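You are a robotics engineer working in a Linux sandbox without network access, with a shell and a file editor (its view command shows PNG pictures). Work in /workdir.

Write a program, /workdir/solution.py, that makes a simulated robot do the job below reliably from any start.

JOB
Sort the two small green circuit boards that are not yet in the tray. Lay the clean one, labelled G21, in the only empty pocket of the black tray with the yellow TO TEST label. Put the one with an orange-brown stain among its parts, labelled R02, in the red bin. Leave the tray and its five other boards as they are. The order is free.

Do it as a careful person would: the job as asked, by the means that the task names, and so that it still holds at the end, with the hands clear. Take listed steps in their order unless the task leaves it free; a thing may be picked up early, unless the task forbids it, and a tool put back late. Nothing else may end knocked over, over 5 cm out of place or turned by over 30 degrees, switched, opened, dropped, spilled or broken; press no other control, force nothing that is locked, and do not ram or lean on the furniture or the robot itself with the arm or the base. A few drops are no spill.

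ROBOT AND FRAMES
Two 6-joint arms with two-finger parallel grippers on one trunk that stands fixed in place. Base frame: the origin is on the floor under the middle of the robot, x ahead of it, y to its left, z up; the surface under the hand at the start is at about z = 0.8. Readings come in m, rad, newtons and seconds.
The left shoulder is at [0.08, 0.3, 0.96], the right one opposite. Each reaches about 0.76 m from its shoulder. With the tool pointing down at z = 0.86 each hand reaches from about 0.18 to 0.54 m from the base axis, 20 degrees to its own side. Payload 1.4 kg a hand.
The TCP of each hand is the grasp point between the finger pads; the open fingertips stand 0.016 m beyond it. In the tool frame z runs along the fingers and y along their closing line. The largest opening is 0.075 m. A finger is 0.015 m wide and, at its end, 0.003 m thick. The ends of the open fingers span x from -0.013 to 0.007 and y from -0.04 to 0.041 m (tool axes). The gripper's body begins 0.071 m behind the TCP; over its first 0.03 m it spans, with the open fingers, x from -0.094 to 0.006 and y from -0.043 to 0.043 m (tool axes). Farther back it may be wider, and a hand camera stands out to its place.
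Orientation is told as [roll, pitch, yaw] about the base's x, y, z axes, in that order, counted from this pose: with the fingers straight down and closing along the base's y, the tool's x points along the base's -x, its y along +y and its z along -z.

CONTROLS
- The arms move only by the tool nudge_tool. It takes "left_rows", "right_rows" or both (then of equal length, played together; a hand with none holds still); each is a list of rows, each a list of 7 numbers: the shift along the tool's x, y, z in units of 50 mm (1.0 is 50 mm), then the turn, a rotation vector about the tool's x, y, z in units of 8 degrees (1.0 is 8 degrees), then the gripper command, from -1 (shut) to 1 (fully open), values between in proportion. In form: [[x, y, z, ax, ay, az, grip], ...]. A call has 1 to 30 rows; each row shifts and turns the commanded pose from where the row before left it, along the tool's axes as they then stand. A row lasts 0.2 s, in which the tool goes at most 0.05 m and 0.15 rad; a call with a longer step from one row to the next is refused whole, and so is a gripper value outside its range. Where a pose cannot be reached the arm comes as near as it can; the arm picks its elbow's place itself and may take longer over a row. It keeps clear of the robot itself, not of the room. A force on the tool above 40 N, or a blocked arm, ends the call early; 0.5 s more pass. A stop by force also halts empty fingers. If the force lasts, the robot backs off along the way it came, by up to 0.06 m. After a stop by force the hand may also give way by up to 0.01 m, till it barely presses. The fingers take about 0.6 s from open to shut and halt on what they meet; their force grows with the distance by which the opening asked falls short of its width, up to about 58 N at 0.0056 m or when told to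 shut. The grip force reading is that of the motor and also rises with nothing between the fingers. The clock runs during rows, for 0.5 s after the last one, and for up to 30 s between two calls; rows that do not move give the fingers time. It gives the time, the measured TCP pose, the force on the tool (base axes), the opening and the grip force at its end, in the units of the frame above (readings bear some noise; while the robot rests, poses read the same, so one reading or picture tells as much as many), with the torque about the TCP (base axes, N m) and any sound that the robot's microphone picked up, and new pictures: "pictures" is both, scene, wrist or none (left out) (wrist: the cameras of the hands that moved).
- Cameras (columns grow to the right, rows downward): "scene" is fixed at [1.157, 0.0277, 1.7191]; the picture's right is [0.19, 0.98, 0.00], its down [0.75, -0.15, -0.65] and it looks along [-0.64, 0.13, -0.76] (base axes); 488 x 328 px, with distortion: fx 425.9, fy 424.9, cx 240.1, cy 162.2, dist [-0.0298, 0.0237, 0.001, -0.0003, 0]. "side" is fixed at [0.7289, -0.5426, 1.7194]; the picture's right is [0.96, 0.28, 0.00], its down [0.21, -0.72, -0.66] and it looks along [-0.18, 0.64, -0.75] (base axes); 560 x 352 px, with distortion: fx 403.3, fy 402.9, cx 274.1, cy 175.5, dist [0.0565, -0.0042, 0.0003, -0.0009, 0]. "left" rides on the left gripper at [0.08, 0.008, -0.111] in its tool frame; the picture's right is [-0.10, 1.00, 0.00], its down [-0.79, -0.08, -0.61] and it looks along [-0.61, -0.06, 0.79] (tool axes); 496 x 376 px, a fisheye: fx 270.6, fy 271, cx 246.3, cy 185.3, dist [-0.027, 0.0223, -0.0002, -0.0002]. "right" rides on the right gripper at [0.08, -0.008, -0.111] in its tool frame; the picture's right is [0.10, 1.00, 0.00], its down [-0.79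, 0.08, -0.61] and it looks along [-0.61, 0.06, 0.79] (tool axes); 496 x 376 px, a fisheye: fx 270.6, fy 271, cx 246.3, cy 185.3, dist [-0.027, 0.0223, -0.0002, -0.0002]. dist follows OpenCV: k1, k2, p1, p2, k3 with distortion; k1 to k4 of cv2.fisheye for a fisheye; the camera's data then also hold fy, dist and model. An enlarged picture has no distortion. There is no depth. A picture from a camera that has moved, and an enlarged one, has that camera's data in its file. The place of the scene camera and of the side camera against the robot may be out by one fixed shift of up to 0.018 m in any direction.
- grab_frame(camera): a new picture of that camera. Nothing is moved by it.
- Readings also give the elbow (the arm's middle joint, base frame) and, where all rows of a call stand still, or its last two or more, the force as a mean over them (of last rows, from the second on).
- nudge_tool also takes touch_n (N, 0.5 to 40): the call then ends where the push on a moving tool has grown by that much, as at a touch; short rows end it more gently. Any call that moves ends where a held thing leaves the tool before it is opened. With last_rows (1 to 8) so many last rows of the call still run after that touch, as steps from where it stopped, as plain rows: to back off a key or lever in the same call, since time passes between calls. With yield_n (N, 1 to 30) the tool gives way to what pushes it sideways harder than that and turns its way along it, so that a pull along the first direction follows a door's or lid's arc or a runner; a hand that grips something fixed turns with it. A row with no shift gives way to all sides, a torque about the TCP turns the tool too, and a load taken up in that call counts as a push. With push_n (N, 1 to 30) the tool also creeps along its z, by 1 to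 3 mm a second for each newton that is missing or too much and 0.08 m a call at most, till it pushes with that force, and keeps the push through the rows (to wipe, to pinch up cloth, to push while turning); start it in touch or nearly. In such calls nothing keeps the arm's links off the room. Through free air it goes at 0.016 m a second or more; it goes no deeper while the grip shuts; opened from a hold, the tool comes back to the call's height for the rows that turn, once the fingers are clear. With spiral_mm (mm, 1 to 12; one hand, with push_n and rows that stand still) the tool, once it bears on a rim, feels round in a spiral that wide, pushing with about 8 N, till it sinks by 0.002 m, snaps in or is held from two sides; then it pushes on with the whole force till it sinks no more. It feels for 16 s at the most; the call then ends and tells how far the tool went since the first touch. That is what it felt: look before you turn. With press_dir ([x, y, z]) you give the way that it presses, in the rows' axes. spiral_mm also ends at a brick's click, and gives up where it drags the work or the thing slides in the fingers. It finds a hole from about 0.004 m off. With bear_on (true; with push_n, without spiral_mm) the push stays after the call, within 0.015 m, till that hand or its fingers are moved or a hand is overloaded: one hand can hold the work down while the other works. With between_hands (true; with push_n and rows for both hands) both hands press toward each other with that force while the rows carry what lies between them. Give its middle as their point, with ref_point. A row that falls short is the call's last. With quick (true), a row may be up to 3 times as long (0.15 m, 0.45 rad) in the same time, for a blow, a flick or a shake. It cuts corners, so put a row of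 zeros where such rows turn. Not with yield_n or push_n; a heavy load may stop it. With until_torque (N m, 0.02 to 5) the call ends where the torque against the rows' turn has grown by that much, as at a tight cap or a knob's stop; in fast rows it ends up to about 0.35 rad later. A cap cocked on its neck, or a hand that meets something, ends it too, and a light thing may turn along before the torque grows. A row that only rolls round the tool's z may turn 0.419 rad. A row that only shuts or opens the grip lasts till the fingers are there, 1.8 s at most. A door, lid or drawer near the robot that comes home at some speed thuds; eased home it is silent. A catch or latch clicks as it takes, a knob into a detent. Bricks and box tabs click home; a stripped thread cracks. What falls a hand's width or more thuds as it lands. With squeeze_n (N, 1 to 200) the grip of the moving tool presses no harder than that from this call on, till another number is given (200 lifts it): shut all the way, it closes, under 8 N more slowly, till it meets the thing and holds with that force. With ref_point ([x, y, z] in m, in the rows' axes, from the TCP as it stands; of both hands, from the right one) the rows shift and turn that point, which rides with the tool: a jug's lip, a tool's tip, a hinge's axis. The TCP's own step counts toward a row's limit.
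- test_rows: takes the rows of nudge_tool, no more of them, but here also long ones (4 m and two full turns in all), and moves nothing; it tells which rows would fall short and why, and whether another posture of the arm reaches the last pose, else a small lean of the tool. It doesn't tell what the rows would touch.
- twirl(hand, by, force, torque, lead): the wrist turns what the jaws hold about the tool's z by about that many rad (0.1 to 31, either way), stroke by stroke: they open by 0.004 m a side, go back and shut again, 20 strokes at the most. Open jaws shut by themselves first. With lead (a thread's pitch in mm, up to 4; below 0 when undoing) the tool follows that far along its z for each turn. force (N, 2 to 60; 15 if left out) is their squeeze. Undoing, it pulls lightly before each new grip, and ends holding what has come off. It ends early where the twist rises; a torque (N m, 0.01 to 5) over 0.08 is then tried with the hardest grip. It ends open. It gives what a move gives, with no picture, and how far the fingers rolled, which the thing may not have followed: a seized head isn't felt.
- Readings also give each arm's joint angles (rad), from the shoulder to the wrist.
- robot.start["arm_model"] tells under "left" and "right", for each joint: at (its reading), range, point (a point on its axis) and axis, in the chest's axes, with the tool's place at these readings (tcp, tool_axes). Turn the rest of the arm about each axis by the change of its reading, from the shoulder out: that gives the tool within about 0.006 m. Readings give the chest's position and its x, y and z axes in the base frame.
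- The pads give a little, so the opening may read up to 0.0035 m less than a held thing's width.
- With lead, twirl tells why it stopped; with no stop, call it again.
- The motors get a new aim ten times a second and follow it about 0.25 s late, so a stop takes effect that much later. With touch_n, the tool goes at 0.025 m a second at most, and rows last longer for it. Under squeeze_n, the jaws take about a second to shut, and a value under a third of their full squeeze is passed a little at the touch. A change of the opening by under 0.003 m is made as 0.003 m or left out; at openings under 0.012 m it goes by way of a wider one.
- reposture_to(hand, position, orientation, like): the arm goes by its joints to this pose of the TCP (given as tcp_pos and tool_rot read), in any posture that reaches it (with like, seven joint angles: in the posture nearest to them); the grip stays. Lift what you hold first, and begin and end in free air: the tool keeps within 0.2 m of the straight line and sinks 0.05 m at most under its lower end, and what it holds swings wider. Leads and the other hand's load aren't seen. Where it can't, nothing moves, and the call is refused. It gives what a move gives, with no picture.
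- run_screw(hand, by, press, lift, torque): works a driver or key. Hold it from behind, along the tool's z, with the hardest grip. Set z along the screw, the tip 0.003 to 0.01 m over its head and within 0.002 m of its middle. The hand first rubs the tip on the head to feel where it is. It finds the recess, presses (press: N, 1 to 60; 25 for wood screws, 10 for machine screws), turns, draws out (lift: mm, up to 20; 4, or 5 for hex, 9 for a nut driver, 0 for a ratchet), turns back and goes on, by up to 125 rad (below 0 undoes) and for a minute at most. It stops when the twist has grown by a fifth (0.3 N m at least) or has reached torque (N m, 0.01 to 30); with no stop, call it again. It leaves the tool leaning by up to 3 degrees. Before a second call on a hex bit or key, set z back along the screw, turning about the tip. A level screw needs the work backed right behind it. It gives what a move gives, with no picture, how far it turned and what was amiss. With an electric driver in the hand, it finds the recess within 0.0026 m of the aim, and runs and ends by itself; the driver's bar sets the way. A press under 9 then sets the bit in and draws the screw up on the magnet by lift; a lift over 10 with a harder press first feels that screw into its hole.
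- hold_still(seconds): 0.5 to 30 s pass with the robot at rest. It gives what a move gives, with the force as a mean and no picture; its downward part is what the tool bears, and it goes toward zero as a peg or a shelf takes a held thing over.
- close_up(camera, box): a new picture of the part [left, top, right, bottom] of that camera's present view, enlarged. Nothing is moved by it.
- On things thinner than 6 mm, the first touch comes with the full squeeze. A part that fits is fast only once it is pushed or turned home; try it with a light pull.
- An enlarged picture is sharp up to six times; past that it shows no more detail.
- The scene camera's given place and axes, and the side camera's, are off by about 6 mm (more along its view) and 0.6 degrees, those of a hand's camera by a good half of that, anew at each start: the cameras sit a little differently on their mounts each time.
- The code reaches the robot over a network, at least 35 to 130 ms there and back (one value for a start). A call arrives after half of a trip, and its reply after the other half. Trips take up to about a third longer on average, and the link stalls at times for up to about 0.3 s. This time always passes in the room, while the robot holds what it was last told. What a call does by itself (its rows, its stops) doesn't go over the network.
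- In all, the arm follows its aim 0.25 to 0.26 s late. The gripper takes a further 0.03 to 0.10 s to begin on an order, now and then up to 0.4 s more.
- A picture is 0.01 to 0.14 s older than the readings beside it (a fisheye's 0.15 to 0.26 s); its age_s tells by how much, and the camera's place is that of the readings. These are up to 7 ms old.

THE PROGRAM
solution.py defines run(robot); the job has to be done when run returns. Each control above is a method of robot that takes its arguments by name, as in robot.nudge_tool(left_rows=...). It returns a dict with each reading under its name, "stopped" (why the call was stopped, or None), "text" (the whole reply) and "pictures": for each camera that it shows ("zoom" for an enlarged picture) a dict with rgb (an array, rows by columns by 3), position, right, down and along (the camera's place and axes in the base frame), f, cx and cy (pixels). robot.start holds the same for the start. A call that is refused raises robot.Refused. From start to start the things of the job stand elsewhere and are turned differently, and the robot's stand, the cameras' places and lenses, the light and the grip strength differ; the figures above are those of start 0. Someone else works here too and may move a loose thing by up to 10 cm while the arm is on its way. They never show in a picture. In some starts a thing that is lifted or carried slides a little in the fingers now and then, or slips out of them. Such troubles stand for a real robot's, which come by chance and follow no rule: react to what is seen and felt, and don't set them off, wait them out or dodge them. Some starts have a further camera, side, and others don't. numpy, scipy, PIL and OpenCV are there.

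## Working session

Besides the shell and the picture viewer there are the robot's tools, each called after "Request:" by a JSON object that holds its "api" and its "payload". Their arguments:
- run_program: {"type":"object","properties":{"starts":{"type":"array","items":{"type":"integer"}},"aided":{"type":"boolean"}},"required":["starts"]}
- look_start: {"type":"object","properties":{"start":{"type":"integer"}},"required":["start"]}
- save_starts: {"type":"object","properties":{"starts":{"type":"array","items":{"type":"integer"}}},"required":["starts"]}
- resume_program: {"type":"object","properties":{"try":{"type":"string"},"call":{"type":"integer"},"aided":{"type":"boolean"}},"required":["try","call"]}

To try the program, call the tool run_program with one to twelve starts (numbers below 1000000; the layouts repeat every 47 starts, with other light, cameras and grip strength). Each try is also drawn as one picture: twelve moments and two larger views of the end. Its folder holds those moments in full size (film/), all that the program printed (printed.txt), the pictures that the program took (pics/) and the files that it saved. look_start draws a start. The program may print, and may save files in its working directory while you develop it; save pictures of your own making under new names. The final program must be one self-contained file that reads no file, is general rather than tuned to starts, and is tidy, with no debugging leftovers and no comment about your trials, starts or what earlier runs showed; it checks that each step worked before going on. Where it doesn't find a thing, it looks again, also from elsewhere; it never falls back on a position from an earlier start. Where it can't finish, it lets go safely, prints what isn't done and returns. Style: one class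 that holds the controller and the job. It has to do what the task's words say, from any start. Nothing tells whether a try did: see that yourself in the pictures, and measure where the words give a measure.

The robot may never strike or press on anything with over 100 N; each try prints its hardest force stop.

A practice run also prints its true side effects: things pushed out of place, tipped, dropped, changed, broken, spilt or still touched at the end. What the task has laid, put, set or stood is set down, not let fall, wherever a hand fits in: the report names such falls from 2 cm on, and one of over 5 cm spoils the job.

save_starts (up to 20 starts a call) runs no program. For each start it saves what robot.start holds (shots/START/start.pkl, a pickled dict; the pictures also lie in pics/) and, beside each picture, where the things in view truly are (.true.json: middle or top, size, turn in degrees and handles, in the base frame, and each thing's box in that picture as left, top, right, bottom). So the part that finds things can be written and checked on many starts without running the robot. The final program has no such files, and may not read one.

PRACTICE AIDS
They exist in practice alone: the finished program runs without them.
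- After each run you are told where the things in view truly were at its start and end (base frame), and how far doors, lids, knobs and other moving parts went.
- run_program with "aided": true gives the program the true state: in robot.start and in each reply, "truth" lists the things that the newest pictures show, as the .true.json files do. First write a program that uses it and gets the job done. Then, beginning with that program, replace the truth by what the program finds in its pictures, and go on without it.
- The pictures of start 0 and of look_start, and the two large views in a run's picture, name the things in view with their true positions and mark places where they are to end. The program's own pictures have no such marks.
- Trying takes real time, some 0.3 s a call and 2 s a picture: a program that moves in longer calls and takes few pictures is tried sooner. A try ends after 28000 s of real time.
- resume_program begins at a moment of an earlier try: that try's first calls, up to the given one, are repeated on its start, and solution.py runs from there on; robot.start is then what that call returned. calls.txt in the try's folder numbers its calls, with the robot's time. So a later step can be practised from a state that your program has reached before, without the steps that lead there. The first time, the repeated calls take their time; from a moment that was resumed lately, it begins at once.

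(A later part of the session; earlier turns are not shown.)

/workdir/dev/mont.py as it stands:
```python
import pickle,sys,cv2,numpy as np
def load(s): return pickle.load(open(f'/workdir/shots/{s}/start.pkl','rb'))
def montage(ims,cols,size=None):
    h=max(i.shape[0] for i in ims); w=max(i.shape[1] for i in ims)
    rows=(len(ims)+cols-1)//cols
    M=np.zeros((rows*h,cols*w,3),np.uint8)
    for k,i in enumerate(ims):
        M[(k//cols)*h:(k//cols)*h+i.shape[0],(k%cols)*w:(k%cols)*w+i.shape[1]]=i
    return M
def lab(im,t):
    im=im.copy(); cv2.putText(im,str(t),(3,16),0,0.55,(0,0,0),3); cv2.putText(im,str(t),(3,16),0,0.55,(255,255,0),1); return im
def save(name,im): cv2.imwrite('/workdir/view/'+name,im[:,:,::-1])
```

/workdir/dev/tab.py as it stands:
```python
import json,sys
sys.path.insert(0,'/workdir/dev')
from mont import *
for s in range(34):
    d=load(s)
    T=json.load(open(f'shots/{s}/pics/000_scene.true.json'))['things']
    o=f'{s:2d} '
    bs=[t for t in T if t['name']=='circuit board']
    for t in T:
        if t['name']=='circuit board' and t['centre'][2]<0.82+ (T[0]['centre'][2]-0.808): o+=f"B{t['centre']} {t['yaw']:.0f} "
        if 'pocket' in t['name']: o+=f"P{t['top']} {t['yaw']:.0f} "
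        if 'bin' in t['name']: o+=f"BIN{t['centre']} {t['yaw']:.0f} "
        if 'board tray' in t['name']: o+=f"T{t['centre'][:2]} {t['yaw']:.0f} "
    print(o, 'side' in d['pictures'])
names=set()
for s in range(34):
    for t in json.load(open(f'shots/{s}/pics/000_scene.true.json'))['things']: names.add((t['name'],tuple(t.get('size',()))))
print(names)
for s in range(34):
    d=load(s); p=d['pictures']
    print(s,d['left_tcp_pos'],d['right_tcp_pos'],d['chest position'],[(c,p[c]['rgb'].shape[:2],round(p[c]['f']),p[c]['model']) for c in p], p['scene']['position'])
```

View /workdir/view/z.png

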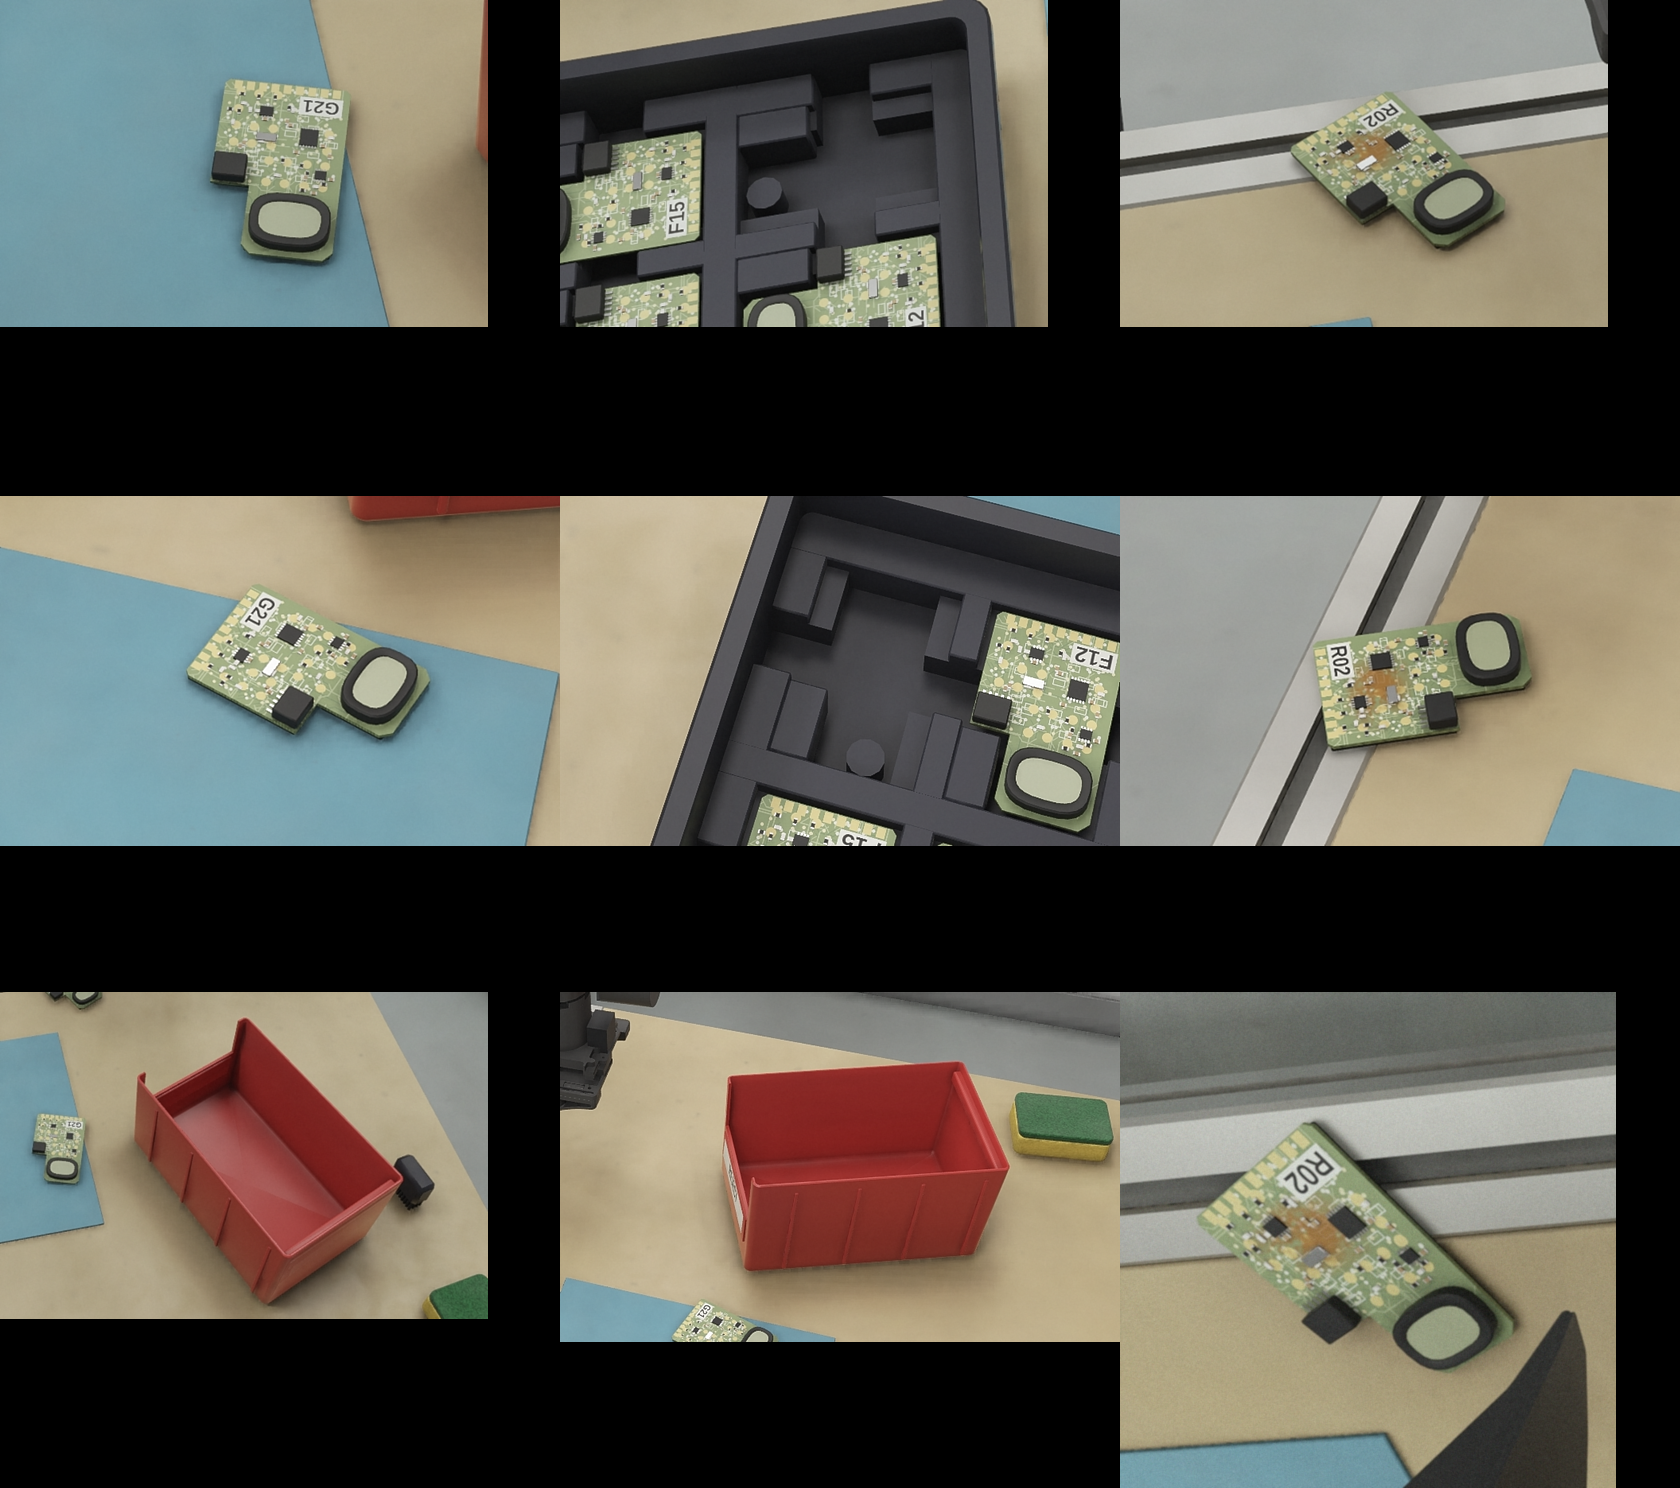

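```bash
cd /workdir
cat > dev/kin.py <<'E'
import numpy as np
from scipy.spatial.transform import Rotation as Rot
R0=np.diag([-1.,1,-1])
def rv(v): return Rot.from_rotvec(v).as_matrix()
def logr(R): return Rot.from_matrix(R).as_rotvec()
def rpy2R(r): return Rot.from_euler('xyz',r).as_matrix()@R0
def R2rpy(R): return Rot.from_matrix(R@R0).as_euler('xyz')
def unit(v): v=np.asarray(v,float); return v/np.linalg.norm(v)
def fk(m,q,chest=np.array([0,0,.96])):
    R=np.eye(3);t=np.zeros(3);pts=[]
    for a,p,q0,qi in zip(m['axis'],m['point'],m['at'],q):
        a=np.array(a);p=np.array(p); pts.append(R@p+t+chest)
        if not a.any(): continue
        Ri=rv(unit(a)*(qi-q0)); t=R@(p-Ri@p)+t; R=R@Ri
    return R@np.array(m['tcp'])+t+chest, R@Rot.from_matrix(np.array(m['tool_axes']).T).as_matrix(), pts
E
python3 -c "
import sys; sys.path.insert(0,'dev')
from mont import *; from kin import *
np.set_printoptions(precision=4,suppress=True)
for s in (0,6,10,26):
  d=load(s)
  for h in ('left','right'):
    m=d['arm_model'][h]
    p,R,pts=fk(m,[0,0,0,0,0,np.pi/2,0],np.zeros(3)); print(s,h,p,R.round(3).tolist()); print(np.array(pts)[[0,1,3,4,5,6]].round(4).tolist())
  print(rpy2R(d['left_tool_rot']).round(4).tolist(), d['arm_model']['left']['tool_axes'])
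"
cat > solution.py <<'E'
import numpy as np, pickle, os, sys
print(os.getcwd(), os.path.exists('/workdir/dev/kin.py'))
from scipy.spatial.transform import Rotation as Rot
def proj(p,X):
    d=np.asarray(X)-p['position']; z=d@p['along']
    return np.array([p['cx']+p['f']*(d@p['right'])/z, p['cy']+p['f']*(d@p['down'])/z]), z
def run(robot):
    s=robot.start
    def show(t,o): print(t,o['clock'],o['left_tcp_pos'],o['left_tool_rot'],o['left_contact_force'],o['left_finger_gap'],o['left_grasp_force'],o['left_joint angles'],o['stopped'])
    def n(rows,**k):
        o=robot.nudge_tool(left_rows=rows,pictures='none',**k); show(str(rows[0])+'x%d'%len(rows),o); return o
    def zoom(cam,c,r):
        p=s['pictures'][cam]; u,z=proj(p,c); h=r*p['f']/z
        robot.close_up(camera=cam,box=[max(0,int(u[0]-h)),max(0,int(u[1]-h)),int(u[0]+h),int(u[1]+h)])
    Z=[0,0,0,0,0,0,1]
    for i in range(3): o=n([Z])
    print(o['text'])
    n([[0,0,-1,0,0,0,1]]*2); n([Z]); n([Z])
    for d in (0.02,)*6+(-0.02,)*8: n([[d,0,0,0,0,0,1]])
    for d in (0.02,)*6+(-0.02,)*8: n([[0,d,0,0,0,0,1]])
    for d in (0.02,)*6+(-0.02,)*8: n([[0,0,d,0,0,0,1]])
    for d in (0.125,)*5+(-0.125,)*7: n([[0,0,0,d,0,0,1]])
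    for d in (0.125,)*5+(-0.125,)*7: n([[0,0,0,0,0,d,1]])
    o=robot.reposture_to(hand='left',position=[0.5,0.1,0.95],orientation=[0,-0.8,0]); show('rep',o); print(o['text'][:300])
    for c in ('scene','side'): zoom(c,np.array(o['left_tcp_pos'])+[-0.03,0,0.04],0.09)
    o=robot.reposture_to(hand='left',position=[0.5,0.1,0.95],orientation=[0,0,1.2]); show('rep',o)
    for c in ('scene','side'): zoom(c,np.array(o['left_tcp_pos'])+[0,0,0.05],0.1)
    o=robot.reposture_to(hand='left',position=[0.55,0.15,1.05],orientation=[0,-1.5,0]); show('rep',o)
    for c in ('scene','side'): zoom(c,np.array(o['left_tcp_pos'])+[-0.05,0,0.0],0.1)
    o=n([[0,0,0,0,0,1,1]]*11)
    for c in ('scene','side'): zoom(c,np.array(o['left_tcp_pos'])+[-0.05,0,0.0],0.1)
    o=n([[0,0,0,0,0,0,-1]])
    for c in ('scene','side'): zoom(c,np.array(o['left_tcp_pos'])+[-0.05,0,0.0],0.1)
    robot.grab_frame(camera='left')
E
```

```text
0 left [0.0639 0.3    0.7493] [[1.0, -0.0, -0.0], [0.0, 1.0, 0.0], [0.0, -0.0, 1.0]]
[[0.06, 0.3, -0.0409], [0.08, 0.3, 0.0], [0.08, 0.2999, 0.264], [0.0199, 0.3, 0.5089], [-0.0196, 0.2999, 0.583], [0.0199, 0.3, 0.6182]]
0 right [ 0.0639 -0.3     0.7492] [[1.0, -0.0, -0.0], [0.0, 1.0, -0.0], [0.0, 0.0, 1.0]]
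[[0.06, -0.3, -0.0409], [0.08, -0.3, 0.0], [0.08, -0.3, 0.2639], [0.02, -0.3, 0.509], [-0.0195, -0.3, 0.5829], [0.02, -0.3, 0.6183]]
[[-1.0, -0.0, -0.002], [0.0, 1.0, -0.007], [0.002, -0.007, -1.0]] [[-1.0, -0.0002, 0.0012], [-0.0002, 1.0, -0.0062], [-0.0012, -0.0062, -1.0]]
6 left [0.064  0.3    0.7493] [[1.0, -0.0, -0.0], [0.0, 1.0, -0.0], [0.0, 0.0, 1.0]]
[[0.06, 0.3, -0.0409], [0.08, 0.3, 0.0], [0.08, 0.3, 0.264], [0.0201, 0.3, 0.509], [-0.0194, 0.3, 0.583], [0.02, 0.3, 0.6184]]
6 right [ 0.064  -0.3     0.7493] [[1.0, -0.0, 0.0], [0.0, 1.0, -0.0], [-0.0, 0.0, 1.0]]
[[0.06, -0.3, -0.0409], [0.08, -0.3, 0.0], [0.08, -0.2999, 0.264], [0.02, -0.3, 0.5089], [-0.0196, -0.3, 0.5829], [0.0199, -0.3, 0.6182]]
[[-0.9999, 0.009, 0.0079], [0.009, 0.9999, -0.0061], [-0.008, -0.006, -1.0]] [[-0.9999, 0.0095, -0.0095], [0.0096, 0.9999, -0.0058], [0.0094, -0.0058, -0.9999]]
10 left [0.064  0.3    0.7493] [[1.0, -0.0, -0.0], [0.0, 1.0, -0.0], [0.0, 0.0, 1.0]]
[[0.06, 0.3, -0.0409], [0.08, 0.3, 0.0], [0.08, 0.2999, 0.264], [0.02, 0.2999, 0.509], [-0.0195, 0.2999, 0.583], [0.02, 0.3, 0.6182]]
10 right [ 0.0639 -0.3     0.7492] [[1.0, 0.0, -0.0], [-0.0, 1.0, 0.0], [0.0, -0.0, 1.0]]
[[0.06, -0.3, -0.0409], [0.08, -0.3, 0.0], [0.08, -0.2999, 0.2639], [0.02, -0.3, 0.5089], [-0.0195, -0.3, 0.5829], [0.0199, -0.3, 0.6182]]
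[[-0.9999, 0.0001, -0.011], [0.0, 1.0, 0.008], [0.011, 0.008, -0.9999]] [[-0.9999, 0.0, 0.0108], [0.0001, 1.0, 0.0079], [-0.0108, 0.0079, -0.9999]]
26 left [0.0639 0.3    0.7492] [[1.0, -0.0, -0.0], [0.0, 1.0, -0.0], [0.0, 0.0, 1.0]]
[[0.06, 0.3, -0.0409], [0.08, 0.3, 0.0], [0.08, 0.3, 0.264], [0.02, 0.2999, 0.5089], [-0.0195, 0.3, 0.583], [0.02, 0.3, 0.6183]]
26 right [ 0.0641 -0.3     0.7493] [[1.0, -0.0, 0.0], [0.0, 1.0, -0.0], [-0.0, 0.0, 1.0]]
[[0.06, -0.3, -0.0409], [0.08, -0.3, -0.0], [0.08, -0.3, 0.264], [0.02, -0.3, 0.5091], [-0.0195, -0.3, 0.583], [0.02, -0.3001, 0.6184]]
[[-0.9998, 0.0102, -0.0169], [0.01, 0.9999, 0.0092], [0.017, 0.009, -0.9998]] [[-0.9998, 0.0097, 0.0173], [0.0098, 0.9999, 0.0082], [-0.0172, 0.0084, -0.9998]]
```

Request:
{"api": "run_program", "payload": {"starts": [0]}}

```text
start 0: the program crashed; ended at 56 s after 76 calls; force stops 0; side effects: none; picture: runs/004_start0/film.png
truly, at the start (base frame, m): circuit board middle [0.647, 0.118, 0.808], turned -108.0 degrees; feed tray free pocket top [0.63, -0.148, 0.832], turned 180.0 degrees; circuit board middle [0.414, 0.176, 0.805], turned -63.0 degrees; reject bin middle [0.728, 0.313, 0.862], turned -69.0 degrees; circuit board middle [0.631, -0.252, 0.837], turned 180.0 degrees; circuit board middle [0.704, -0.251, 0.837], turned -180.0 degrees; small board tray middle [0.704, -0.2, 0.832], turned 180.0 degrees; rework mat middle [0.614, 0.05, 0.801], turned 180.0 degrees; circuit board middle [0.704, -0.148, 0.837], turned 180.0 degrees; circuit board middle [0.777, -0.251, 0.837], turned -180.0 degrees; circuit board middle [0.778, -0.149, 0.837], turned 180.0 degrees; nest brush middle [0.77, 0.48, 0.824], turned -168.0 degrees; near tester start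 button middle [0.652, -0.632, 0.931], slid to -0.0 (shut 0.0, open 0.004)
truly, at the end (base frame, m): circuit board middle [0.647, 0.118, 0.808], turned -108.0 degrees; feed tray free pocket top [0.63, -0.148, 0.832], turned 180.0 degrees; circuit board middle [0.414, 0.176, 0.805], turned -63.0 degrees; reject bin middle [0.728, 0.313, 0.862], turned -69.0 degrees; rework mat middle [0.614, 0.05, 0.801], turned 180.0 degrees; circuit board middle [0.631, -0.252, 0.837], turned 180.0 degrees; circuit board middle [0.704, -0.251, 0.837], turned -180.0 degrees; small board tray middle [0.704, -0.2, 0.832], turned 180.0 degrees; circuit board middle [0.704, -0.148, 0.837], turned 180.0 degrees; circuit board middle [0.777, -0.251, 0.837], turned -180.0 degrees; circuit board middle [0.778, -0.149, 0.837], turned 180.0 degrees; near tester start button middle [0.652, -0.632, 0.931], slid to -0.0 (shut 0.0, open 0.004)
truly, parts that move: near tester start button slides from 0 (shut) to 4 (open) mm: -0 at the start, -0 to -0 on the way, -0 at the end
 48.8 [0.3986, 0.3003, 0.9879] [0.028, 0.002, -0.061] [-1.9, 0.5, -1.8] 0.0749 0.1 [0.017, 0.438, 0.0, 1.257, 1.447, 1.599, -0.044] None
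[0, 0, 0, 0, 0, 0.125, 1]x1 49.6 [0.3986, 0.3006, 0.9879] [0.028, 0.002, -0.076] [2.0, 0.5, 0.0] 0.0749 0.0 [0.019, 0.438, 0.0, 1.257, 1.447, 1.599, -0.058] None
[0, 0, 0, 0, 0, -0.125, 1]x1 50.3 [0.3986, 0.3005, 0.9879] [0.028, 0.002, -0.07] [0.9, 0.8, -0.4] 0.0749 0.0 [0.017, 0.438, 0.0, 1.257, 1.447, 1.599, -0.051] None
[0, 0, 0, 0, 0, -0.125, 1]x1 51.1 [0.3985, 0.3001, 0.9879] [0.028, 0.002, -0.056] [-0.3, 0.8, -0.3] 0.0749 0.1 [0.017, 0.438, 0.0, 1.257, 1.447, 1.599, -0.038] None
[0, 0, 0, 0, 0, -0.125, 1]x1 51.8 [0.3986, 0.2997, 0.9878] [0.028, 0.002, -0.04] [2.3, 0.1, 1.8] 0.0749 0.0 [0.017, 0.438, 0.0, 1.257, 1.447, 1.599, -0.024] None
[0, 0, 0, 0, 0, -0.125, 1]x1 52.6 [0.3986, 0.2996, 0.9878] [0.028, 0.002, -0.025] [0.1, 0.9, 0.0] 0.0749 0.0 [0.016, 0.438, 0.0, 1.257, 1.447, 1.599, -0.009] None
[0, 0, 0, 0, 0, -0.125, 1]x1 53.3 [0.3984, 0.2993, 0.9877] [0.028, 0.0, -0.005] [0.0, 0.2, 0.3] 0.0749 0.1 [0.014, 0.438, 0.0, 1.257, 1.447, 1.599, 0.01] None
[0, 0, 0, 0, 0, -0.125, 1]x1 54.1 [0.3984, 0.2991, 0.9878] [0.028, 0.0, 0.012] [4.5, -0.5, 3.5] 0.0749 0.0 [0.014, 0.438, 0.0, 1.257, 1.447, 1.599, 0.024] None
[0, 0, 0, 0, 0, -0.125, 1]x1 54.8 [0.3984, 0.2988, 0.9877] [0.028, 0.0, 0.023] [-1.3, -0.5, 0.4] 0.0749 0.1 [0.012, 0.438, 0.0, 1.257, 1.447, 1.599, 0.035] None
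rep 56.0 [0.5011, 0.0972, 0.9469] [0.002, -0.794, -0.014] [2.9, -2.1, -0.1] 0.0749 0.0 [0.518, 0.356, 0.0, 1.682, 0.377, 1.925, 0.37] None
clock: 56.0
left_tcp_pos: [0.5011, 0.0972, 0.9469]
left_tool_rot: [0.002, -0.794, -0.014]
left_contact_force: [2.9, -2.1, -0.1]
left_moment: [0.0, 0.05, -0.1]
left_finger_gap: 0.0749
left_grasp_force: 0.0
left_joint angles: [0.518, 0.356, 0.0, 1.682, 0.377, 1.925, 0.37]
left_elbow: [0.1569, 0.2439, 
Traceback (most recent call last):
  File "solution.py", line 26, in run
    o=robot.reposture_to(hand='left',position=[0.5,0.1,0.95],orientation=[0,0,1.2]); show('rep',o)
Refused: it found no way there; nothing moved
```

```bash
cd /workdir; grep -v '^left_\|^right_\|^chest\|^clock' runs/004_start0/printed.txt | head -72 | sed 's/, / /g; s/0.0749//; s/ None//' | awk -F']' '{print $1"]"$2"]"$3"]"$4"]"}' | cut -c1-120
```

```text
/workdir/runs/004_start0 True]]]]
[0 0 0 0 0 0 1]x1 0.8 [0.3966 0.3015 0.8858] [-0.007 0.002 0.002] [-0.2 -0.1 0.4]
[0 0 0 0 0 0 1]x1 1.5 [0.3966 0.3015 0.8858] [-0.007 0.002 0.002] [-0.7 0.1 -0.7]
[0 0 0 0 0 0 1]x1 2.2 [0.3966 0.3015 0.8858] [-0.007 0.002 0.002] [0.3 1.0 0.0]
left joints allow a turn about the tool's z of: [2.094 -2.094]]]]
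[0 0 -1 0 0 0 1]x2 3.2 [0.3932 0.2982 0.9785] [-0.007 0.014 -0.002] [-2.0 0.3 -2.9]
[0 0 0 0 0 0 1]x1 4.0 [0.393 0.2982 0.9787] [-0.007 0.014 -0.002] [-1.3 0.1 -2.9]
[0 0 0 0 0 0 1]x1 4.7 [0.393 0.2981 0.9787] [-0.007 0.014 -0.002] [-0.7 0.3 -1.6]
[0.02 0 0 0 0 0 1]x1 5.5 [0.3934 0.2995 0.9803] [-0.007 0.012 0.002] [-1.8 -0.8 -0.8]
[0.02 0 0 0 0 0 1]x1 6.2 [0.3936 0.2988 0.9803] [-0.007 0.012 0.0] [-0.4 -0.1 -1.6]
[0.02 0 0 0 0 0 1]x1 7.0 [0.3932 0.2993 0.9805] [-0.007 0.014 0.002] [3.1 0.8 -0.4]
[0.02 0 0 0 0 0 1]x1 7.7 [0.3928 0.2995 0.9814] [-0.007 0.011 0.0] [3.8 -0.1 -0.5]
[0.02 0 0 0 0 0 1]x1 8.5 [0.3929 0.3 0.9812] [-0.007 0.011 0.002] [2.3 -0.5 -0.4]
[0.02 0 0 0 0 0 1]x1 9.2 [0.3927 0.3001 0.9821] [-0.007 0.009 0.002] [5.7 -1.3 2.6]
[-0.02 0 0 0 0 0 1]x1 10.1 [0.3926 0.3006 0.982] [-0.007 0.009 0.002] [-0.1 0.2 -0.8]
[-0.02 0 0 0 0 0 1]x1 10.8 [0.3927 0.3007 0.982] [-0.007 0.009 0.002] [-0.7 -1.0 -1.2]
[-0.02 0 0 0 0 0 1]x1 11.6 [0.3927 0.3007 0.9821] [-0.007 0.009 0.002] [0.1 -0.3 -0.8]
[-0.02 0 0 0 0 0 1]x1 12.3 [0.3931 0.3009 0.9825] [-0.007 0.007 0.002] [-1.5 -1.2 -1.0]
[-0.02 0 0 0 0 0 1]x1 13.1 [0.3935 0.301 0.9838] [-0.007 0.005 0.002] [-2.9 -0.7 -3.0]
[-0.02 0 0 0 0 0 1]x1 13.9 [0.3952 0.3009 0.9859] [-0.007 -0.002 0.002] [-4.6 -0.1 -1.3]
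[-0.02 0 0 0 0 0 1]x1 14.6 [0.3959 0.3009 0.9865] [-0.007 -0.003 0.002] [-3.7 -0.4 -2.3]
[-0.02 0 0 0 0 0 1]x1 15.4 [0.3978 0.3011 0.9864] [-0.007 -0.005 0.002] [-4.0 0.2 -2.3]
[0 0.02 0 0 0 0 1]x1 16.1 [0.3974 0.3015 0.987] [-0.007 -0.003 0.002] [-4.2 -1.1 -2.9]
[0 0.02 0 0 0 0 1]x1 16.9 [0.3976 0.3028 0.9869] [-0.007 -0.003 0.002] [-3.8 -0.5 -1.8]
[0 0.02 0 0 0 0 1]x1 17.6 [0.3977 0.3032 0.9869] [-0.007 -0.005 0.002] [-2.8 -0.9 -1.8]
[0 0.02 0 0 0 0 1]x1 18.4 [0.3976 0.3045 0.987] [-0.005 -0.005 0.003] [-4.6 -0.2 -2.0]
[0 0.02 0 0 0 0 1]x1 19.1 [0.3976 0.3048 0.987] [-0.005 -0.005 0.002] [-3.8 -1.3 -1.7]
[0 0.02 0 0 0 0 1]x1 19.9 [0.3976 0.3063 0.9871] [-0.005 -0.005 0.003] [-3.9 -1.0 -2.5]
[0 -0.02 0 0 0 0 1]x1 20.7 [0.3977 0.306 0.9871] [-0.005 -0.005 0.002] [-2.0 -0.6 -0.8]
[0 -0.02 0 0 0 0 1]x1 21.4 [0.3977 0.3061 0.9871] [-0.005 -0.005 0.002] [-2.4 0.3 -1.4]
[0 -0.02 0 0 0 0 1]x1 22.2 [0.3977 0.3051 0.9871] [-0.005 -0.005 0.0] [-0.1 -0.2 1.0]
[0 -0.02 0 0 0 0 1]x1 22.9 [0.3975 0.3046 0.9872] [-0.007 -0.004 -0.002] [-4.1 0.4 -1.7]
[0 -0.02 0 0 0 0 1]x1 23.7 [0.3975 0.3046 0.9872] [-0.007 -0.004 -0.002] [-4.1 -0.1 -1.8]
[0 -0.02 0 0 0 0 1]x1 24.4 [0.3975 0.3036 0.9871] [-0.007 -0.004 0.0] [-1.5 0.9 -0.2]
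[0 -0.02 0 0 0 0 1]x1 25.2 [0.3976 0.3029 0.9871] [-0.007 -0.004 -0.002] [-2.0 1.9 0.4]
[0 -0.02 0 0 0 0 1]x1 25.9 [0.3976 0.3022 0.9867] [-0.007 -0.002 -0.002] [-6.6 0.2 -3.1]
[0 0 0.02 0 0 0 1]x1 26.7 [0.3977 0.3017 0.9867] [-0.007 -0.002 -0.002] [-3.9 0.1 -0.5]
[0 0 0.02 0 0 0 1]x1 27.6 [0.3984 0.3012 0.9868] [-0.007 -0.005 -0.002] [-0.6 1.0 1.7]
[0 0 0.02 0 0 0 1]x1 28.4 [0.3989 0.3009 0.9863] [-0.007 -0.007 -0.001] [-4.6 1.1 -0.3]
[0 0 0.02 0 0 0 1]x1 29.1 [0.3996 0.301 0.9856] [-0.007 -0.009 -0.001] [-0.5 0.6 1.7]
[0 0 0.02 0 0 0 1]x1 29.9 [0.3993 0.301 0.9847] [-0.007 -0.007 -0.001] [0.1 0.5 1.0]
[0 0 0.02 0 0 0 1]x1 30.6 [0.3989 0.3013 0.9826] [-0.007 -0.007 0.0] [3.7 0.6 2.1]
[0 0 -0.02 0 0 0 1]x1 31.4 [0.3987 0.301 0.9822] [-0.007 -0.005 -0.002] [-1.6 0.1 0.7]
[0 0 -0.02 0 0 0 1]x1 32.1 [0.3987 0.301 0.9822] [-0.007 -0.005 -0.002] [-0.3 1.0 -0.2]
[0 0 -0.02 0 0 0 1]x1 32.9 [0.3978 0.3012 0.9823] [-0.007 -0.002 -0.002] [-2.9 -0.6 -1.3]
[0 0 -0.02 0 0 0 1]x1 33.6 [0.3978 0.3016 0.9824] [-0.007 -0.002 0.0] [-2.2 0.0 -0.1]
[0 0 -0.02 0 0 0 1]x1 34.4 [0.3979 0.301 0.9836] [-0.007 -0.002 -0.002] [-4.0 0.3 -1.8]
[0 0 -0.02 0 0 0 1]x1 35.1 [0.3988 0.3003 0.9855] [-0.007 -0.005 -0.002] [-4.8 1.8 -2.2]
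[0 0 -0.02 0 0 0 1]x1 35.9 [0.3984 0.3 0.9869] [-0.007 -0.005 -0.002] [-4.6 0.1 -2.6]
[0 0 -0.02 0 0 0 1]x1 36.6 [0.3978 0.3003 0.9879] [-0.007 -0.002 -0.002] [-3.5 1.7 -2.6]
[0 0 0 0.125 0 0 1]x1 37.4 [0.3978 0.2993 0.988] [-0.019 -0.002 0.002] [-3.3 -1.0 -2.0]
[0 0 0 0.125 0 0 1]x1 38.1 [0.3979 0.2987 0.988] [-0.037 -0.002 0.004] [-4.3 -1.4 -1.9]
[0 0 0 0.125 0 0 1]x1 38.9 [0.398 0.2988 0.9882] [-0.049 -0.004 0.004] [0.6 0.1 1.6]
[0 0 0 0.125 0 0 1]x1 39.6 [0.3979 0.2983 0.9883] [-0.072 -0.002 0.003] [-4.6 -0.9 -1.3]
[0 0 0 0.125 0 0 1]x1 40.4 [0.3981 0.2988 0.9883] [-0.088 -0.005 0.005] [2.1 -1.1 0.7]
[0 0 0 -0.125 0 0 1]x1 41.2 [0.3981 0.2991 0.9882] [-0.079 0.0 0.0] [-4.0 0.9 -2.1]
[0 0 0 -0.125 0 0 1]x1 41.9 [0.398 0.2999 0.9884] [-0.065 0.002 0.0] [-3.2 1.0 -1.9]
[0 0 0 -0.125 0 0 1]x1 42.7 [0.3983 0.2999 0.9881] [-0.042 0.002 -0.003] [-2.9 0.8 -1.9]
[0 0 0 -0.125 0 0 1]x1 43.4 [0.3986 0.3005 0.988] [-0.031 0.0 -0.004] [-2.1 -0.8 -1.0]
[0 0 0 -0.125 0 0 1]x1 44.3 [0.3983 0.3014 0.9878] [-0.01 0.002 0.002] [-5.0 0.7 -2.6]
[0 0 0 -0.125 0 0 1]x1 45.0 [0.3986 0.3012 0.9876] [0.0 0.0 0.0] [-2.5 0.5 -1.4]
[0 0 0 -0.125 0 0 1]x1 45.8 [0.3986 0.3006 0.988] [0.022 0.0 -0.003] [-2.0 0.6 -0.6]
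[0 0 0 0 0 0.125 1]x1 46.5 [0.3986 0.3 0.988] [0.025 0.0 -0.008] [-0.5 0.8 0.8]
[0 0 0 0 0 0.125 1]x1 47.3 [0.3986 0.3002 0.988] [0.028 0.002 -0.026] [-1.3 -0.1 -0.3]
[0 0 0 0 0 0.125 1]x1 48.0 [0.3985 0.3003 0.9879] [0.028 0.002 -0.045] [1.1 0.4 -0.2]
[0 0 0 0 0 0.125 1]x1 48.8 [0.3986 0.3003 0.9879] [0.028 0.002 -0.061] [-1.9 0.5 -1.8]
[0 0 0 0 0 0.125 1]x1 49.6 [0.3986 0.3006 0.9879] [0.028 0.002 -0.076] [2.0 0.5 0.0]
[0 0 0 0 0 -0.125 1]x1 50.3 [0.3986 0.3005 0.9879] [0.028 0.002 -0.07] [0.9 0.8 -0.4]
[0 0 0 0 0 -0.125 1]x1 51.1 [0.3985 0.3001 0.9879] [0.028 0.002 -0.056] [-0.3 0.8 -0.3]
[0 0 0 0 0 -0.125 1]x1 51.8 [0.3986 0.2997 0.9878] [0.028 0.002 -0.04] [2.3 0.1 1.8]
[0 0 0 0 0 -0.125 1]x1 52.6 [0.3986 0.2996 0.9878] [0.028 0.002 -0.025] [0.1 0.9 0.0]
[0 0 0 0 0 -0.125 1]x1 53.3 [0.3984 0.2993 0.9877] [0.028 0.0 -0.005] [0.0 0.2 0.3]
```

```bash
cd /workdir
cat > dev/base.py <<'E'
import numpy as np, pickle, cv2
from scipy.spatial.transform import Rotation as Rot
np.set_printoptions(precision=4,suppress=True,linewidth=160)
R0=np.diag([-1.,1,-1])
def rv(v): return Rot.from_rotvec(v).as_matrix()
def logr(R): return Rot.from_matrix(R).as_rotvec()
def rpy2R(r): return Rot.from_euler('xyz',r).as_matrix()@R0
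def R2rpy(R): return Rot.from_matrix(R@R0).as_euler('xyz')
def unit(v): v=np.asarray(v,float); return v/np.linalg.norm(v)
def Rz(a): return rv([0,0,a])
def Ry(a): return rv([0,a,0])
def Rx(a): return rv([a,0,0])
LO=np.array([-2.583,-1.536,.035,-1.536,.035,-2.059]); HI=np.array([3.019,2.059,3.054,1.536,3.107,2.059])
def ik(hand,p,R):
    """vectorised; returns q (...,6), stretch slack (m), joint slack (rad)"""
    s=-1 if hand=='left' else 1
    W=p-R@np.array([.044,0,.1663])-np.array([.06,-s*.3,.96])
    psi=np.arctan2(W[...,1],W[...,0]); c,n=np.cos(psi),np.sin(psi)
    A0=c[...,None]*R[...,0,:]+n[...,None]*R[...,1,:]; A1=-n[...,None]*R[...,0,:]+c[...,None]*R[...,1,:]; A2=R[...,2,:]
    al=-np.arcsin(np.clip(A1[...,2],-1,1)); th=np.arctan2(A0[...,2],A2[...,2])%(2*np.pi); be=np.arctan2(A1[...,0],A1[...,1])
    r=np.hypot(W[...,0],W[...,1])-.02-.074*np.sin(th); z=W[...,2]-.074*np.cos(th)
    L1,L2,off=.264,np.hypot(.06,.245),np.arctan2(.06,.245)
    d=np.hypot(r,z); e=np.arccos(np.clip((d*d-L1*L1-L2*L2)/(2*L1*L2),-1,1))
    q2=np.arctan2(r,z)-np.arctan2(L2*np.sin(e),L1+L2*np.cos(e)); q4=e+off
    q=np.stack([s*psi,q2,q4,th-q2-q4,np.pi/2+s*al,s*be],-1)
    return q,L1+L2-d,np.minimum(q-LO,HI-q).min(-1)
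def fk(hand,q):
    s=-1 if hand=='left' else 1
    A=Rz(s*q[0]); P=np.array([.06,-s*.3,.96])+A@[.02,0,0]
    P=P+A@Ry(q[1])@[0,0,.264]+A@Ry(q[1]+q[2])@[-.06,0,.245]; B=A@Ry(q[1]+q[2]+q[3]); P=P+B@[0,0,.074]
    R=B@Rx(s*(q[4]-np.pi/2))@Rz(s*q[5]); return P+R@[.044,0,.1663],R
def camR(p): 
    M=np.array([p['right'],p['down'],p['along']],float); u,_,vt=np.linalg.svd(M); return u@vt
def project(p,X):
    d=(np.asarray(X,float)-p['position'])@camR(p).T
    x,y,z=d[...,0],d[...,1],d[...,2]; m=p.get('model'); k=p.get('dist')
    if m=='fisheye':
        r=np.hypot(x,y)+1e-12; t=np.arctan2(r,z); t2=t*t; g=t*(1+t2*(k[0]+t2*(k[1]+t2*(k[2]+t2*k[3]))))/r; a,b=x*g,y*g
    else:
        a,b=x/z,y/z
        if m=='radial':
            r2=a*a+b*b; g=1+r2*(k[0]+r2*(k[1]+r2*k[4])); a,b=a*g+2*k[2]*a*b+k[3]*(r2+2*a*a),b*g+k[2]*(r2+2*b*b)+2*k[3]*a*b
    return np.stack([p['cx']+p['f']*a,p['cy']+p.get('fy',p['f'])*b],-1)
class Dev:
    def __init__(s,robot):
        s.robot=robot; s.now=robot.start; s.log=[('start',{},robot.start)]; s.pics=dict(robot.start['pictures'])
        s.cmd={h:s.pose(h) for h in ('left','right')}; s.grip={'left':1,'right':1}; s.truth=robot.start.get('truth')
    def call(s,name,tag='',**k):
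        o=getattr(s.robot,name)(**k); s.log.append((name+':'+tag,k,o))
        if 'left_tcp_pos' in o: s.now=o
        if o.get('truth'): s.truth=o['truth']
        for c,p in o.get('pictures',{}).items(): s.pics[c]=p
        return o
    def dump(s): pickle.dump(s.log,open('log.pkl','wb'))
    def pose(s,h): return np.array(s.now[h+'_tcp_pos']),rpy2R(s.now[h+'_tool_rot'])
    def show(s,h,t=''):
        p,R=s.pose(h); cp,cR=s.cmd[h]; o=s.now
        print(t,o['clock'],p,'rot',np.degrees(R2rpy(R)).round(1),'cmd-p',((cp-p)*1e3).round(1),np.degrees(logr(cR@R.T)).round(1),'F',o[h+'_contact_force'],'gap',o[h+'_finger_gap'],o[h+'_grasp_force'],o['stopped'])
    def move(s,h,p,R=None,step=.035,turn=.12,grip=None,rest=0,**k):
        p0,Ra=s.cmd[h]; p=np.asarray(p,float); R=Ra if R is None else R
        if grip is not None: s.grip[h]=grip
        w=logr(Ra.T@R); n=int(max(1,np.ceil(np.linalg.norm(p-p0)/step),np.ceil(np.linalg.norm(w)/turn)))
        rows=[]; Rc=Ra
        for i in range(n):
            rows.append([float(v) for v in (*(Rc.T@(p-p0)/n/.05),*(w/n/np.radians(8)),s.grip[h])]); Rc=Rc@rv(w/n)
        rows+=[[0]*6+[s.grip[h]]]*rest
        for i in range(0,len(rows),30):
            o=s.call('nudge_tool',**{h+'_rows':rows[i:i+30]},pictures='none',**k)
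            if o['stopped']: s.cmd[h]=s.pose(h); print('STOP',o['stopped']); return o
        s.cmd[h]=(p,R); return o
    def settle(s,h,p,R,tol=.0015,n=5,gain=.8):
        for i in range(n):
            a,A=s.pose(h); e=p-a; w=logr(R@A.T)
            if np.linalg.norm(e)<tol and np.linalg.norm(w)<.015: break
            s.move(h,s.cmd[h][0]+gain*e,rv(gain*w)@s.cmd[h][1])
    def zoom(s,cam,c,r,tag=''):
        p=s.pics[cam]
        if cam in ('left','right'):
            q=s.robot.start['pictures'][cam]; a0=np.array(s.robot.start[cam+'_tcp_pos']); A0=rpy2R(s.robot.start[cam+'_tool_rot']); a,A=s.pose(cam); D=A@A0.T
            p=dict(q,position=a+D@(q['position']-a0),right=D@q['right'],down=D@q['down'],along=D@q['along'])
        u=project(p,c); h=r*p['f']/np.linalg.norm(np.asarray(c)-p['position']); H,W=p['rgb'].shape[:2]
        b=[int(np.clip(u[0]-h,0,W-20)),int(np.clip(u[1]-h,0,H-20)),int(np.clip(u[0]+h,20,W)),int(np.clip(u[1]+h,20,H))]
        return s.call('close_up',tag or cam,camera=cam,box=b)['pictures']['zoom']
    def frame(s,cam,tag=''): return s.call('grab_frame',tag or cam,camera=cam)['pictures'][cam]
E
cat > dev/t1.py <<'E'
import sys,json; sys.path.insert(0,'/workdir/dev')
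from base import *; from mont import *
d=load(0)
for h in ('left','right'):
    print(ik(h,np.array(d[h+'_tcp_pos']),rpy2R(d[h+'_tool_rot']))[0],d[h+'_joint angles'])
print(ik('left',np.array([0.5011, 0.0972, 0.9469]),rpy2R([0.002, -0.794, -0.014]))[0],[0.518, 0.356, 0.0, 1.682, 0.377, 1.925, 0.37])
print(ik('left',np.array([0.3986, 0.3006, 0.9879]),rpy2R([0.028, 0.002, -0.076]))[0],[0.019, 0.438, 0.0, 1.257, 1.447, 1.599, -0.058])
# min roll at pocket
seen=set()
for s in range(34):
    T=json.load(open(f'/workdir/shots/{s}/pics/000_scene.true.json'))['things']
    P=np.array([t for t in T if 'pocket' in t['name']][0]['top'])+[0,0.008,0]
    o=f'{s} {P} '
    for hand in ('right','left'):
      for yaw in (90,-90):
        best=None
        for roll in range(0,45):
            for pit in sorted(range(-60,61,5),key=abs):
                R=Ry(-np.radians(roll))@Rz(np.radians(yaw))@Ry(np.radians(pit))@R0
                q,a,b=ik(hand,P-R@[0,0,.012],R)
                if a>.004 and b>.02: best=(roll,pit); break
            if best: break
        o+=f' {hand[0]}{yaw}:{best}'
    print(o)
E
python3 dev/t1.py
```

```text
[-0.0065  0.4664  1.625   1.0523  1.5638 -0.0065] [-0.005, 0.466, 0.0, 1.627, 1.051, 1.564, -0.005]
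[-0.0045  0.4685  1.6276  1.0496  1.5658 -0.0025] [-0.005, 0.468, 0.0, 1.63, 1.047, 1.566, -0.003]
[0.5191 0.3565 1.6833 0.3751 1.925  0.3701] [0.518, 0.356, 0.0, 1.682, 0.377, 1.925, 0.37]
[ 0.0194  0.4381  1.2578  1.4462  1.5989 -0.0567] [0.019, 0.438, 0.0, 1.257, 1.447, 1.599, -0.058]
0 [ 0.63  -0.14   0.832]  r90:(11, -45) r-90:(12, 20) l90:(35, 35) l-90:(30, -60)
1 [ 0.629 -0.24   0.832]  r90:(12, -15) r-90:(12, 0) l90:None l-90:None
2 [ 0.546 -0.24   0.832]  r90:(0, 0) r-90:(0, 0) l90:None l-90:(25, -60)
3 [ 0.378 -0.19   0.832]  r90:(0, 0) r-90:(0, 0) l90:None l-90:(0, -30)
4 [ 0.496 -0.182  0.832]  r90:(0, 0) r-90:(0, 0) l90:None l-90:(0, -55)
5 [ 0.576 -0.19   0.832]  r90:(0, -25) r-90:(0, 5) l90:(44, 40) l-90:(21, -60)
6 [ 0.496 -0.137  0.832]  r90:(0, 0) r-90:(0, 0) l90:(44, 45) l-90:(0, -45)
7 [ 0.496 -0.312  0.832]  r90:(0, 0) r-90:(0, 0) l90:None l-90:(37, -60)
8 [ 0.496 -0.158  0.832]  r90:(0, 0) r-90:(0, 0) l90:None l-90:(0, -50)
9 [ 0.666 -0.14   0.832]  r90:(20, -40) r-90:(22, 5) l90:None l-90:None
10 [ 0.439 -0.29   0.832]  r90:(0, 0) r-90:(0, 0) l90:None l-90:(3, -60)
11 [ 0.565 -0.19   0.832]  r90:(0, -15) r-90:(0, 0) l90:(44, 45) l-90:(17, -60)
12 [ 0.546 -0.294  0.832]  r90:(0, 0) r-90:(0, 0) l90:None l-90:None
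13 [ 0.617 -0.14   0.832]  r90:(7, -55) r-90:(9, 20) l90:(34, 35) l-90:(25, -60)
14 [ 0.446 -0.205  0.832]  r90:(0, 0) r-90:(0, 0) l90:None l-90:(0, -45)
15 [ 0.593 -0.14   0.832]  r90:(1, -50) r-90:(1, 40) l90:(36, 40) l-90:(16, -60)
16 [ 0.54  -0.29   0.832]  r90:(0, 0) r-90:(0, 0) l90:None l-90:None
17 [ 0.496 -0.101  0.832]  r90:(0, 0) r-90:(0, 0) l90:(40, 40) l-90:(0, -40)
18 [ 0.599 -0.19   0.832]  r90:(4, -40) r-90:(4, 25) l90:(42, 40) l-90:(30, -60)
19 [ 0.496 -0.089  0.832]  r90:(0, 0) r-90:(0, 0) l90:(37, 45) l-90:(0, -35)
20 [ 0.546 -0.248  0.832]  r90:(0, 0) r-90:(0, 0) l90:None l-90:(28, -60)
21 [ 0.496 -0.226  0.832]  r90:(0, 0) r-90:(0, 0) l90:None l-90:(1, -60)
22 [ 0.415 -0.19   0.832]  r90:(0, 0) r-90:(0, 0) l90:None l-90:(0, -35)
23 [ 0.556 -0.14   0.832]  r90:(0, -15) r-90:(0, 0) l90:(40, 40) l-90:(2, -60)
24 [ 0.488 -0.19   0.832]  r90:(0, 0) r-90:(0, 0) l90:None l-90:(0, -55)
25 [ 0.496 -0.095  0.832]  r90:(0, 0) r-90:(0, 0) l90:(39, 40) l-90:(0, -35)
26 [ 0.549 -0.14   0.832]  r90:(0, -10) r-90:(0, 0) l90:(40, 45) l-90:(0, -60)
27 [ 0.536 -0.19   0.832]  r90:(0, 0) r-90:(0, 0) l90:None l-90:(6, -60)
28 [ 0.485 -0.19   0.832]  r90:(0, 0) r-90:(0, 0) l90:None l-90:(0, -50)
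29 [ 0.546 -0.262  0.832]  r90:(0, 0) r-90:(0, 0) l90:None l-90:(34, -60)
30 [ 0.456 -0.19   0.832]  r90:(0, 0) r-90:(0, 0) l90:None l-90:(0, -45)
31 [ 0.384 -0.19   0.832]  r90:(0, 0) r-90:(0, 0) l90:None l-90:(0, -30)
32 [ 0.523 -0.14   0.832]  r90:(0, 0) r-90:(0, 0) l90:(42, 45) l-90:(0, -55)
33 [ 0.525 -0.19   0.832]  r90:(0, 0) r-90:(0, 0) l90:None l-90:(2, -60)
```

```bash
cd /workdir; cat > solution.py <<'E'
import sys; sys.path.insert(0,'/workdir/dev')
from base import *
def T(yaw=0,pitch=0,roll=0): return Rz(np.radians(yaw))@Ry(np.radians(pitch))@Rx(np.radians(roll))@R0
def look(s,h,target,yaw,pitch,dist):
    R=T(yaw,pitch); cam=np.array([.08,0,-.111]); p=np.array(target)-R@(cam+dist*unit([-.45,0,.89]))
    print('ik',ik(h,p,R)); s.move(h,p,R,rest=1); s.show(h)
def run(robot):
  s=Dev(robot)
  try:
    s.move('right',[.36,-.3,.97]); s.move('left',[.36,.3,.97])
    P=[.378,-.198,.835]
    for c in ('scene','side'): pass
    for yaw,pitch in ((0,0),(0,25),(60,15),(-90,10),(90,20),(-60,0)):
        look(s,'right',P,yaw,pitch,.27); s.frame('right'); s.zoom('right',P,.075)
    s.move('right',[.3,-.42,.97],T())
    for c in ('scene','side'): s.zoom(c,P,.07); s.zoom(c,[.452,-.25,.84],.16)
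    for P in ([.338,.255,.803],[0.3,-.015,.806]):
      for yaw,pitch,d in ((0,20,.22),(-90,20,.22),(30,-20,.24)):
        look(s,'left',P,yaw,pitch,d); s.frame('left'); s.zoom('left',P,.06)
    # gripper seen by the other hand
    s.move('right',[.36,-.12,1.0],T(90,-20)); s.show('right')
    for yaw in (0,-90):
        s.move('left',[.38,.12,.93],T(yaw),rest=1); s.show('left'); s.frame('right'); s.zoom('right',[.38,.12,.98],.1)
        for c in ('scene','side'): s.zoom(c,[.38,.12,.98],.1)
    s.move('left',[.55,.1,1.05],T(0,-70),rest=1); s.show('left')
    for c in ('scene','side'): s.zoom(c,[.5,.1,1.06],.1)
    s.move('left',[.55,.1,1.05],T(0,-70)@Rz(1.5),rest=1); s.show('left')
    for c in ('scene','side'): s.zoom(c,[.5,.1,1.06],.1)
    s.move('left',[.55,.1,1.05],grip=-1); s.show('left')
    for c in ('scene','side'): s.zoom(c,[.5,.1,1.06],.1)
    s.frame('left')
  finally: s.dump()
E
```

```text
(no output)
```

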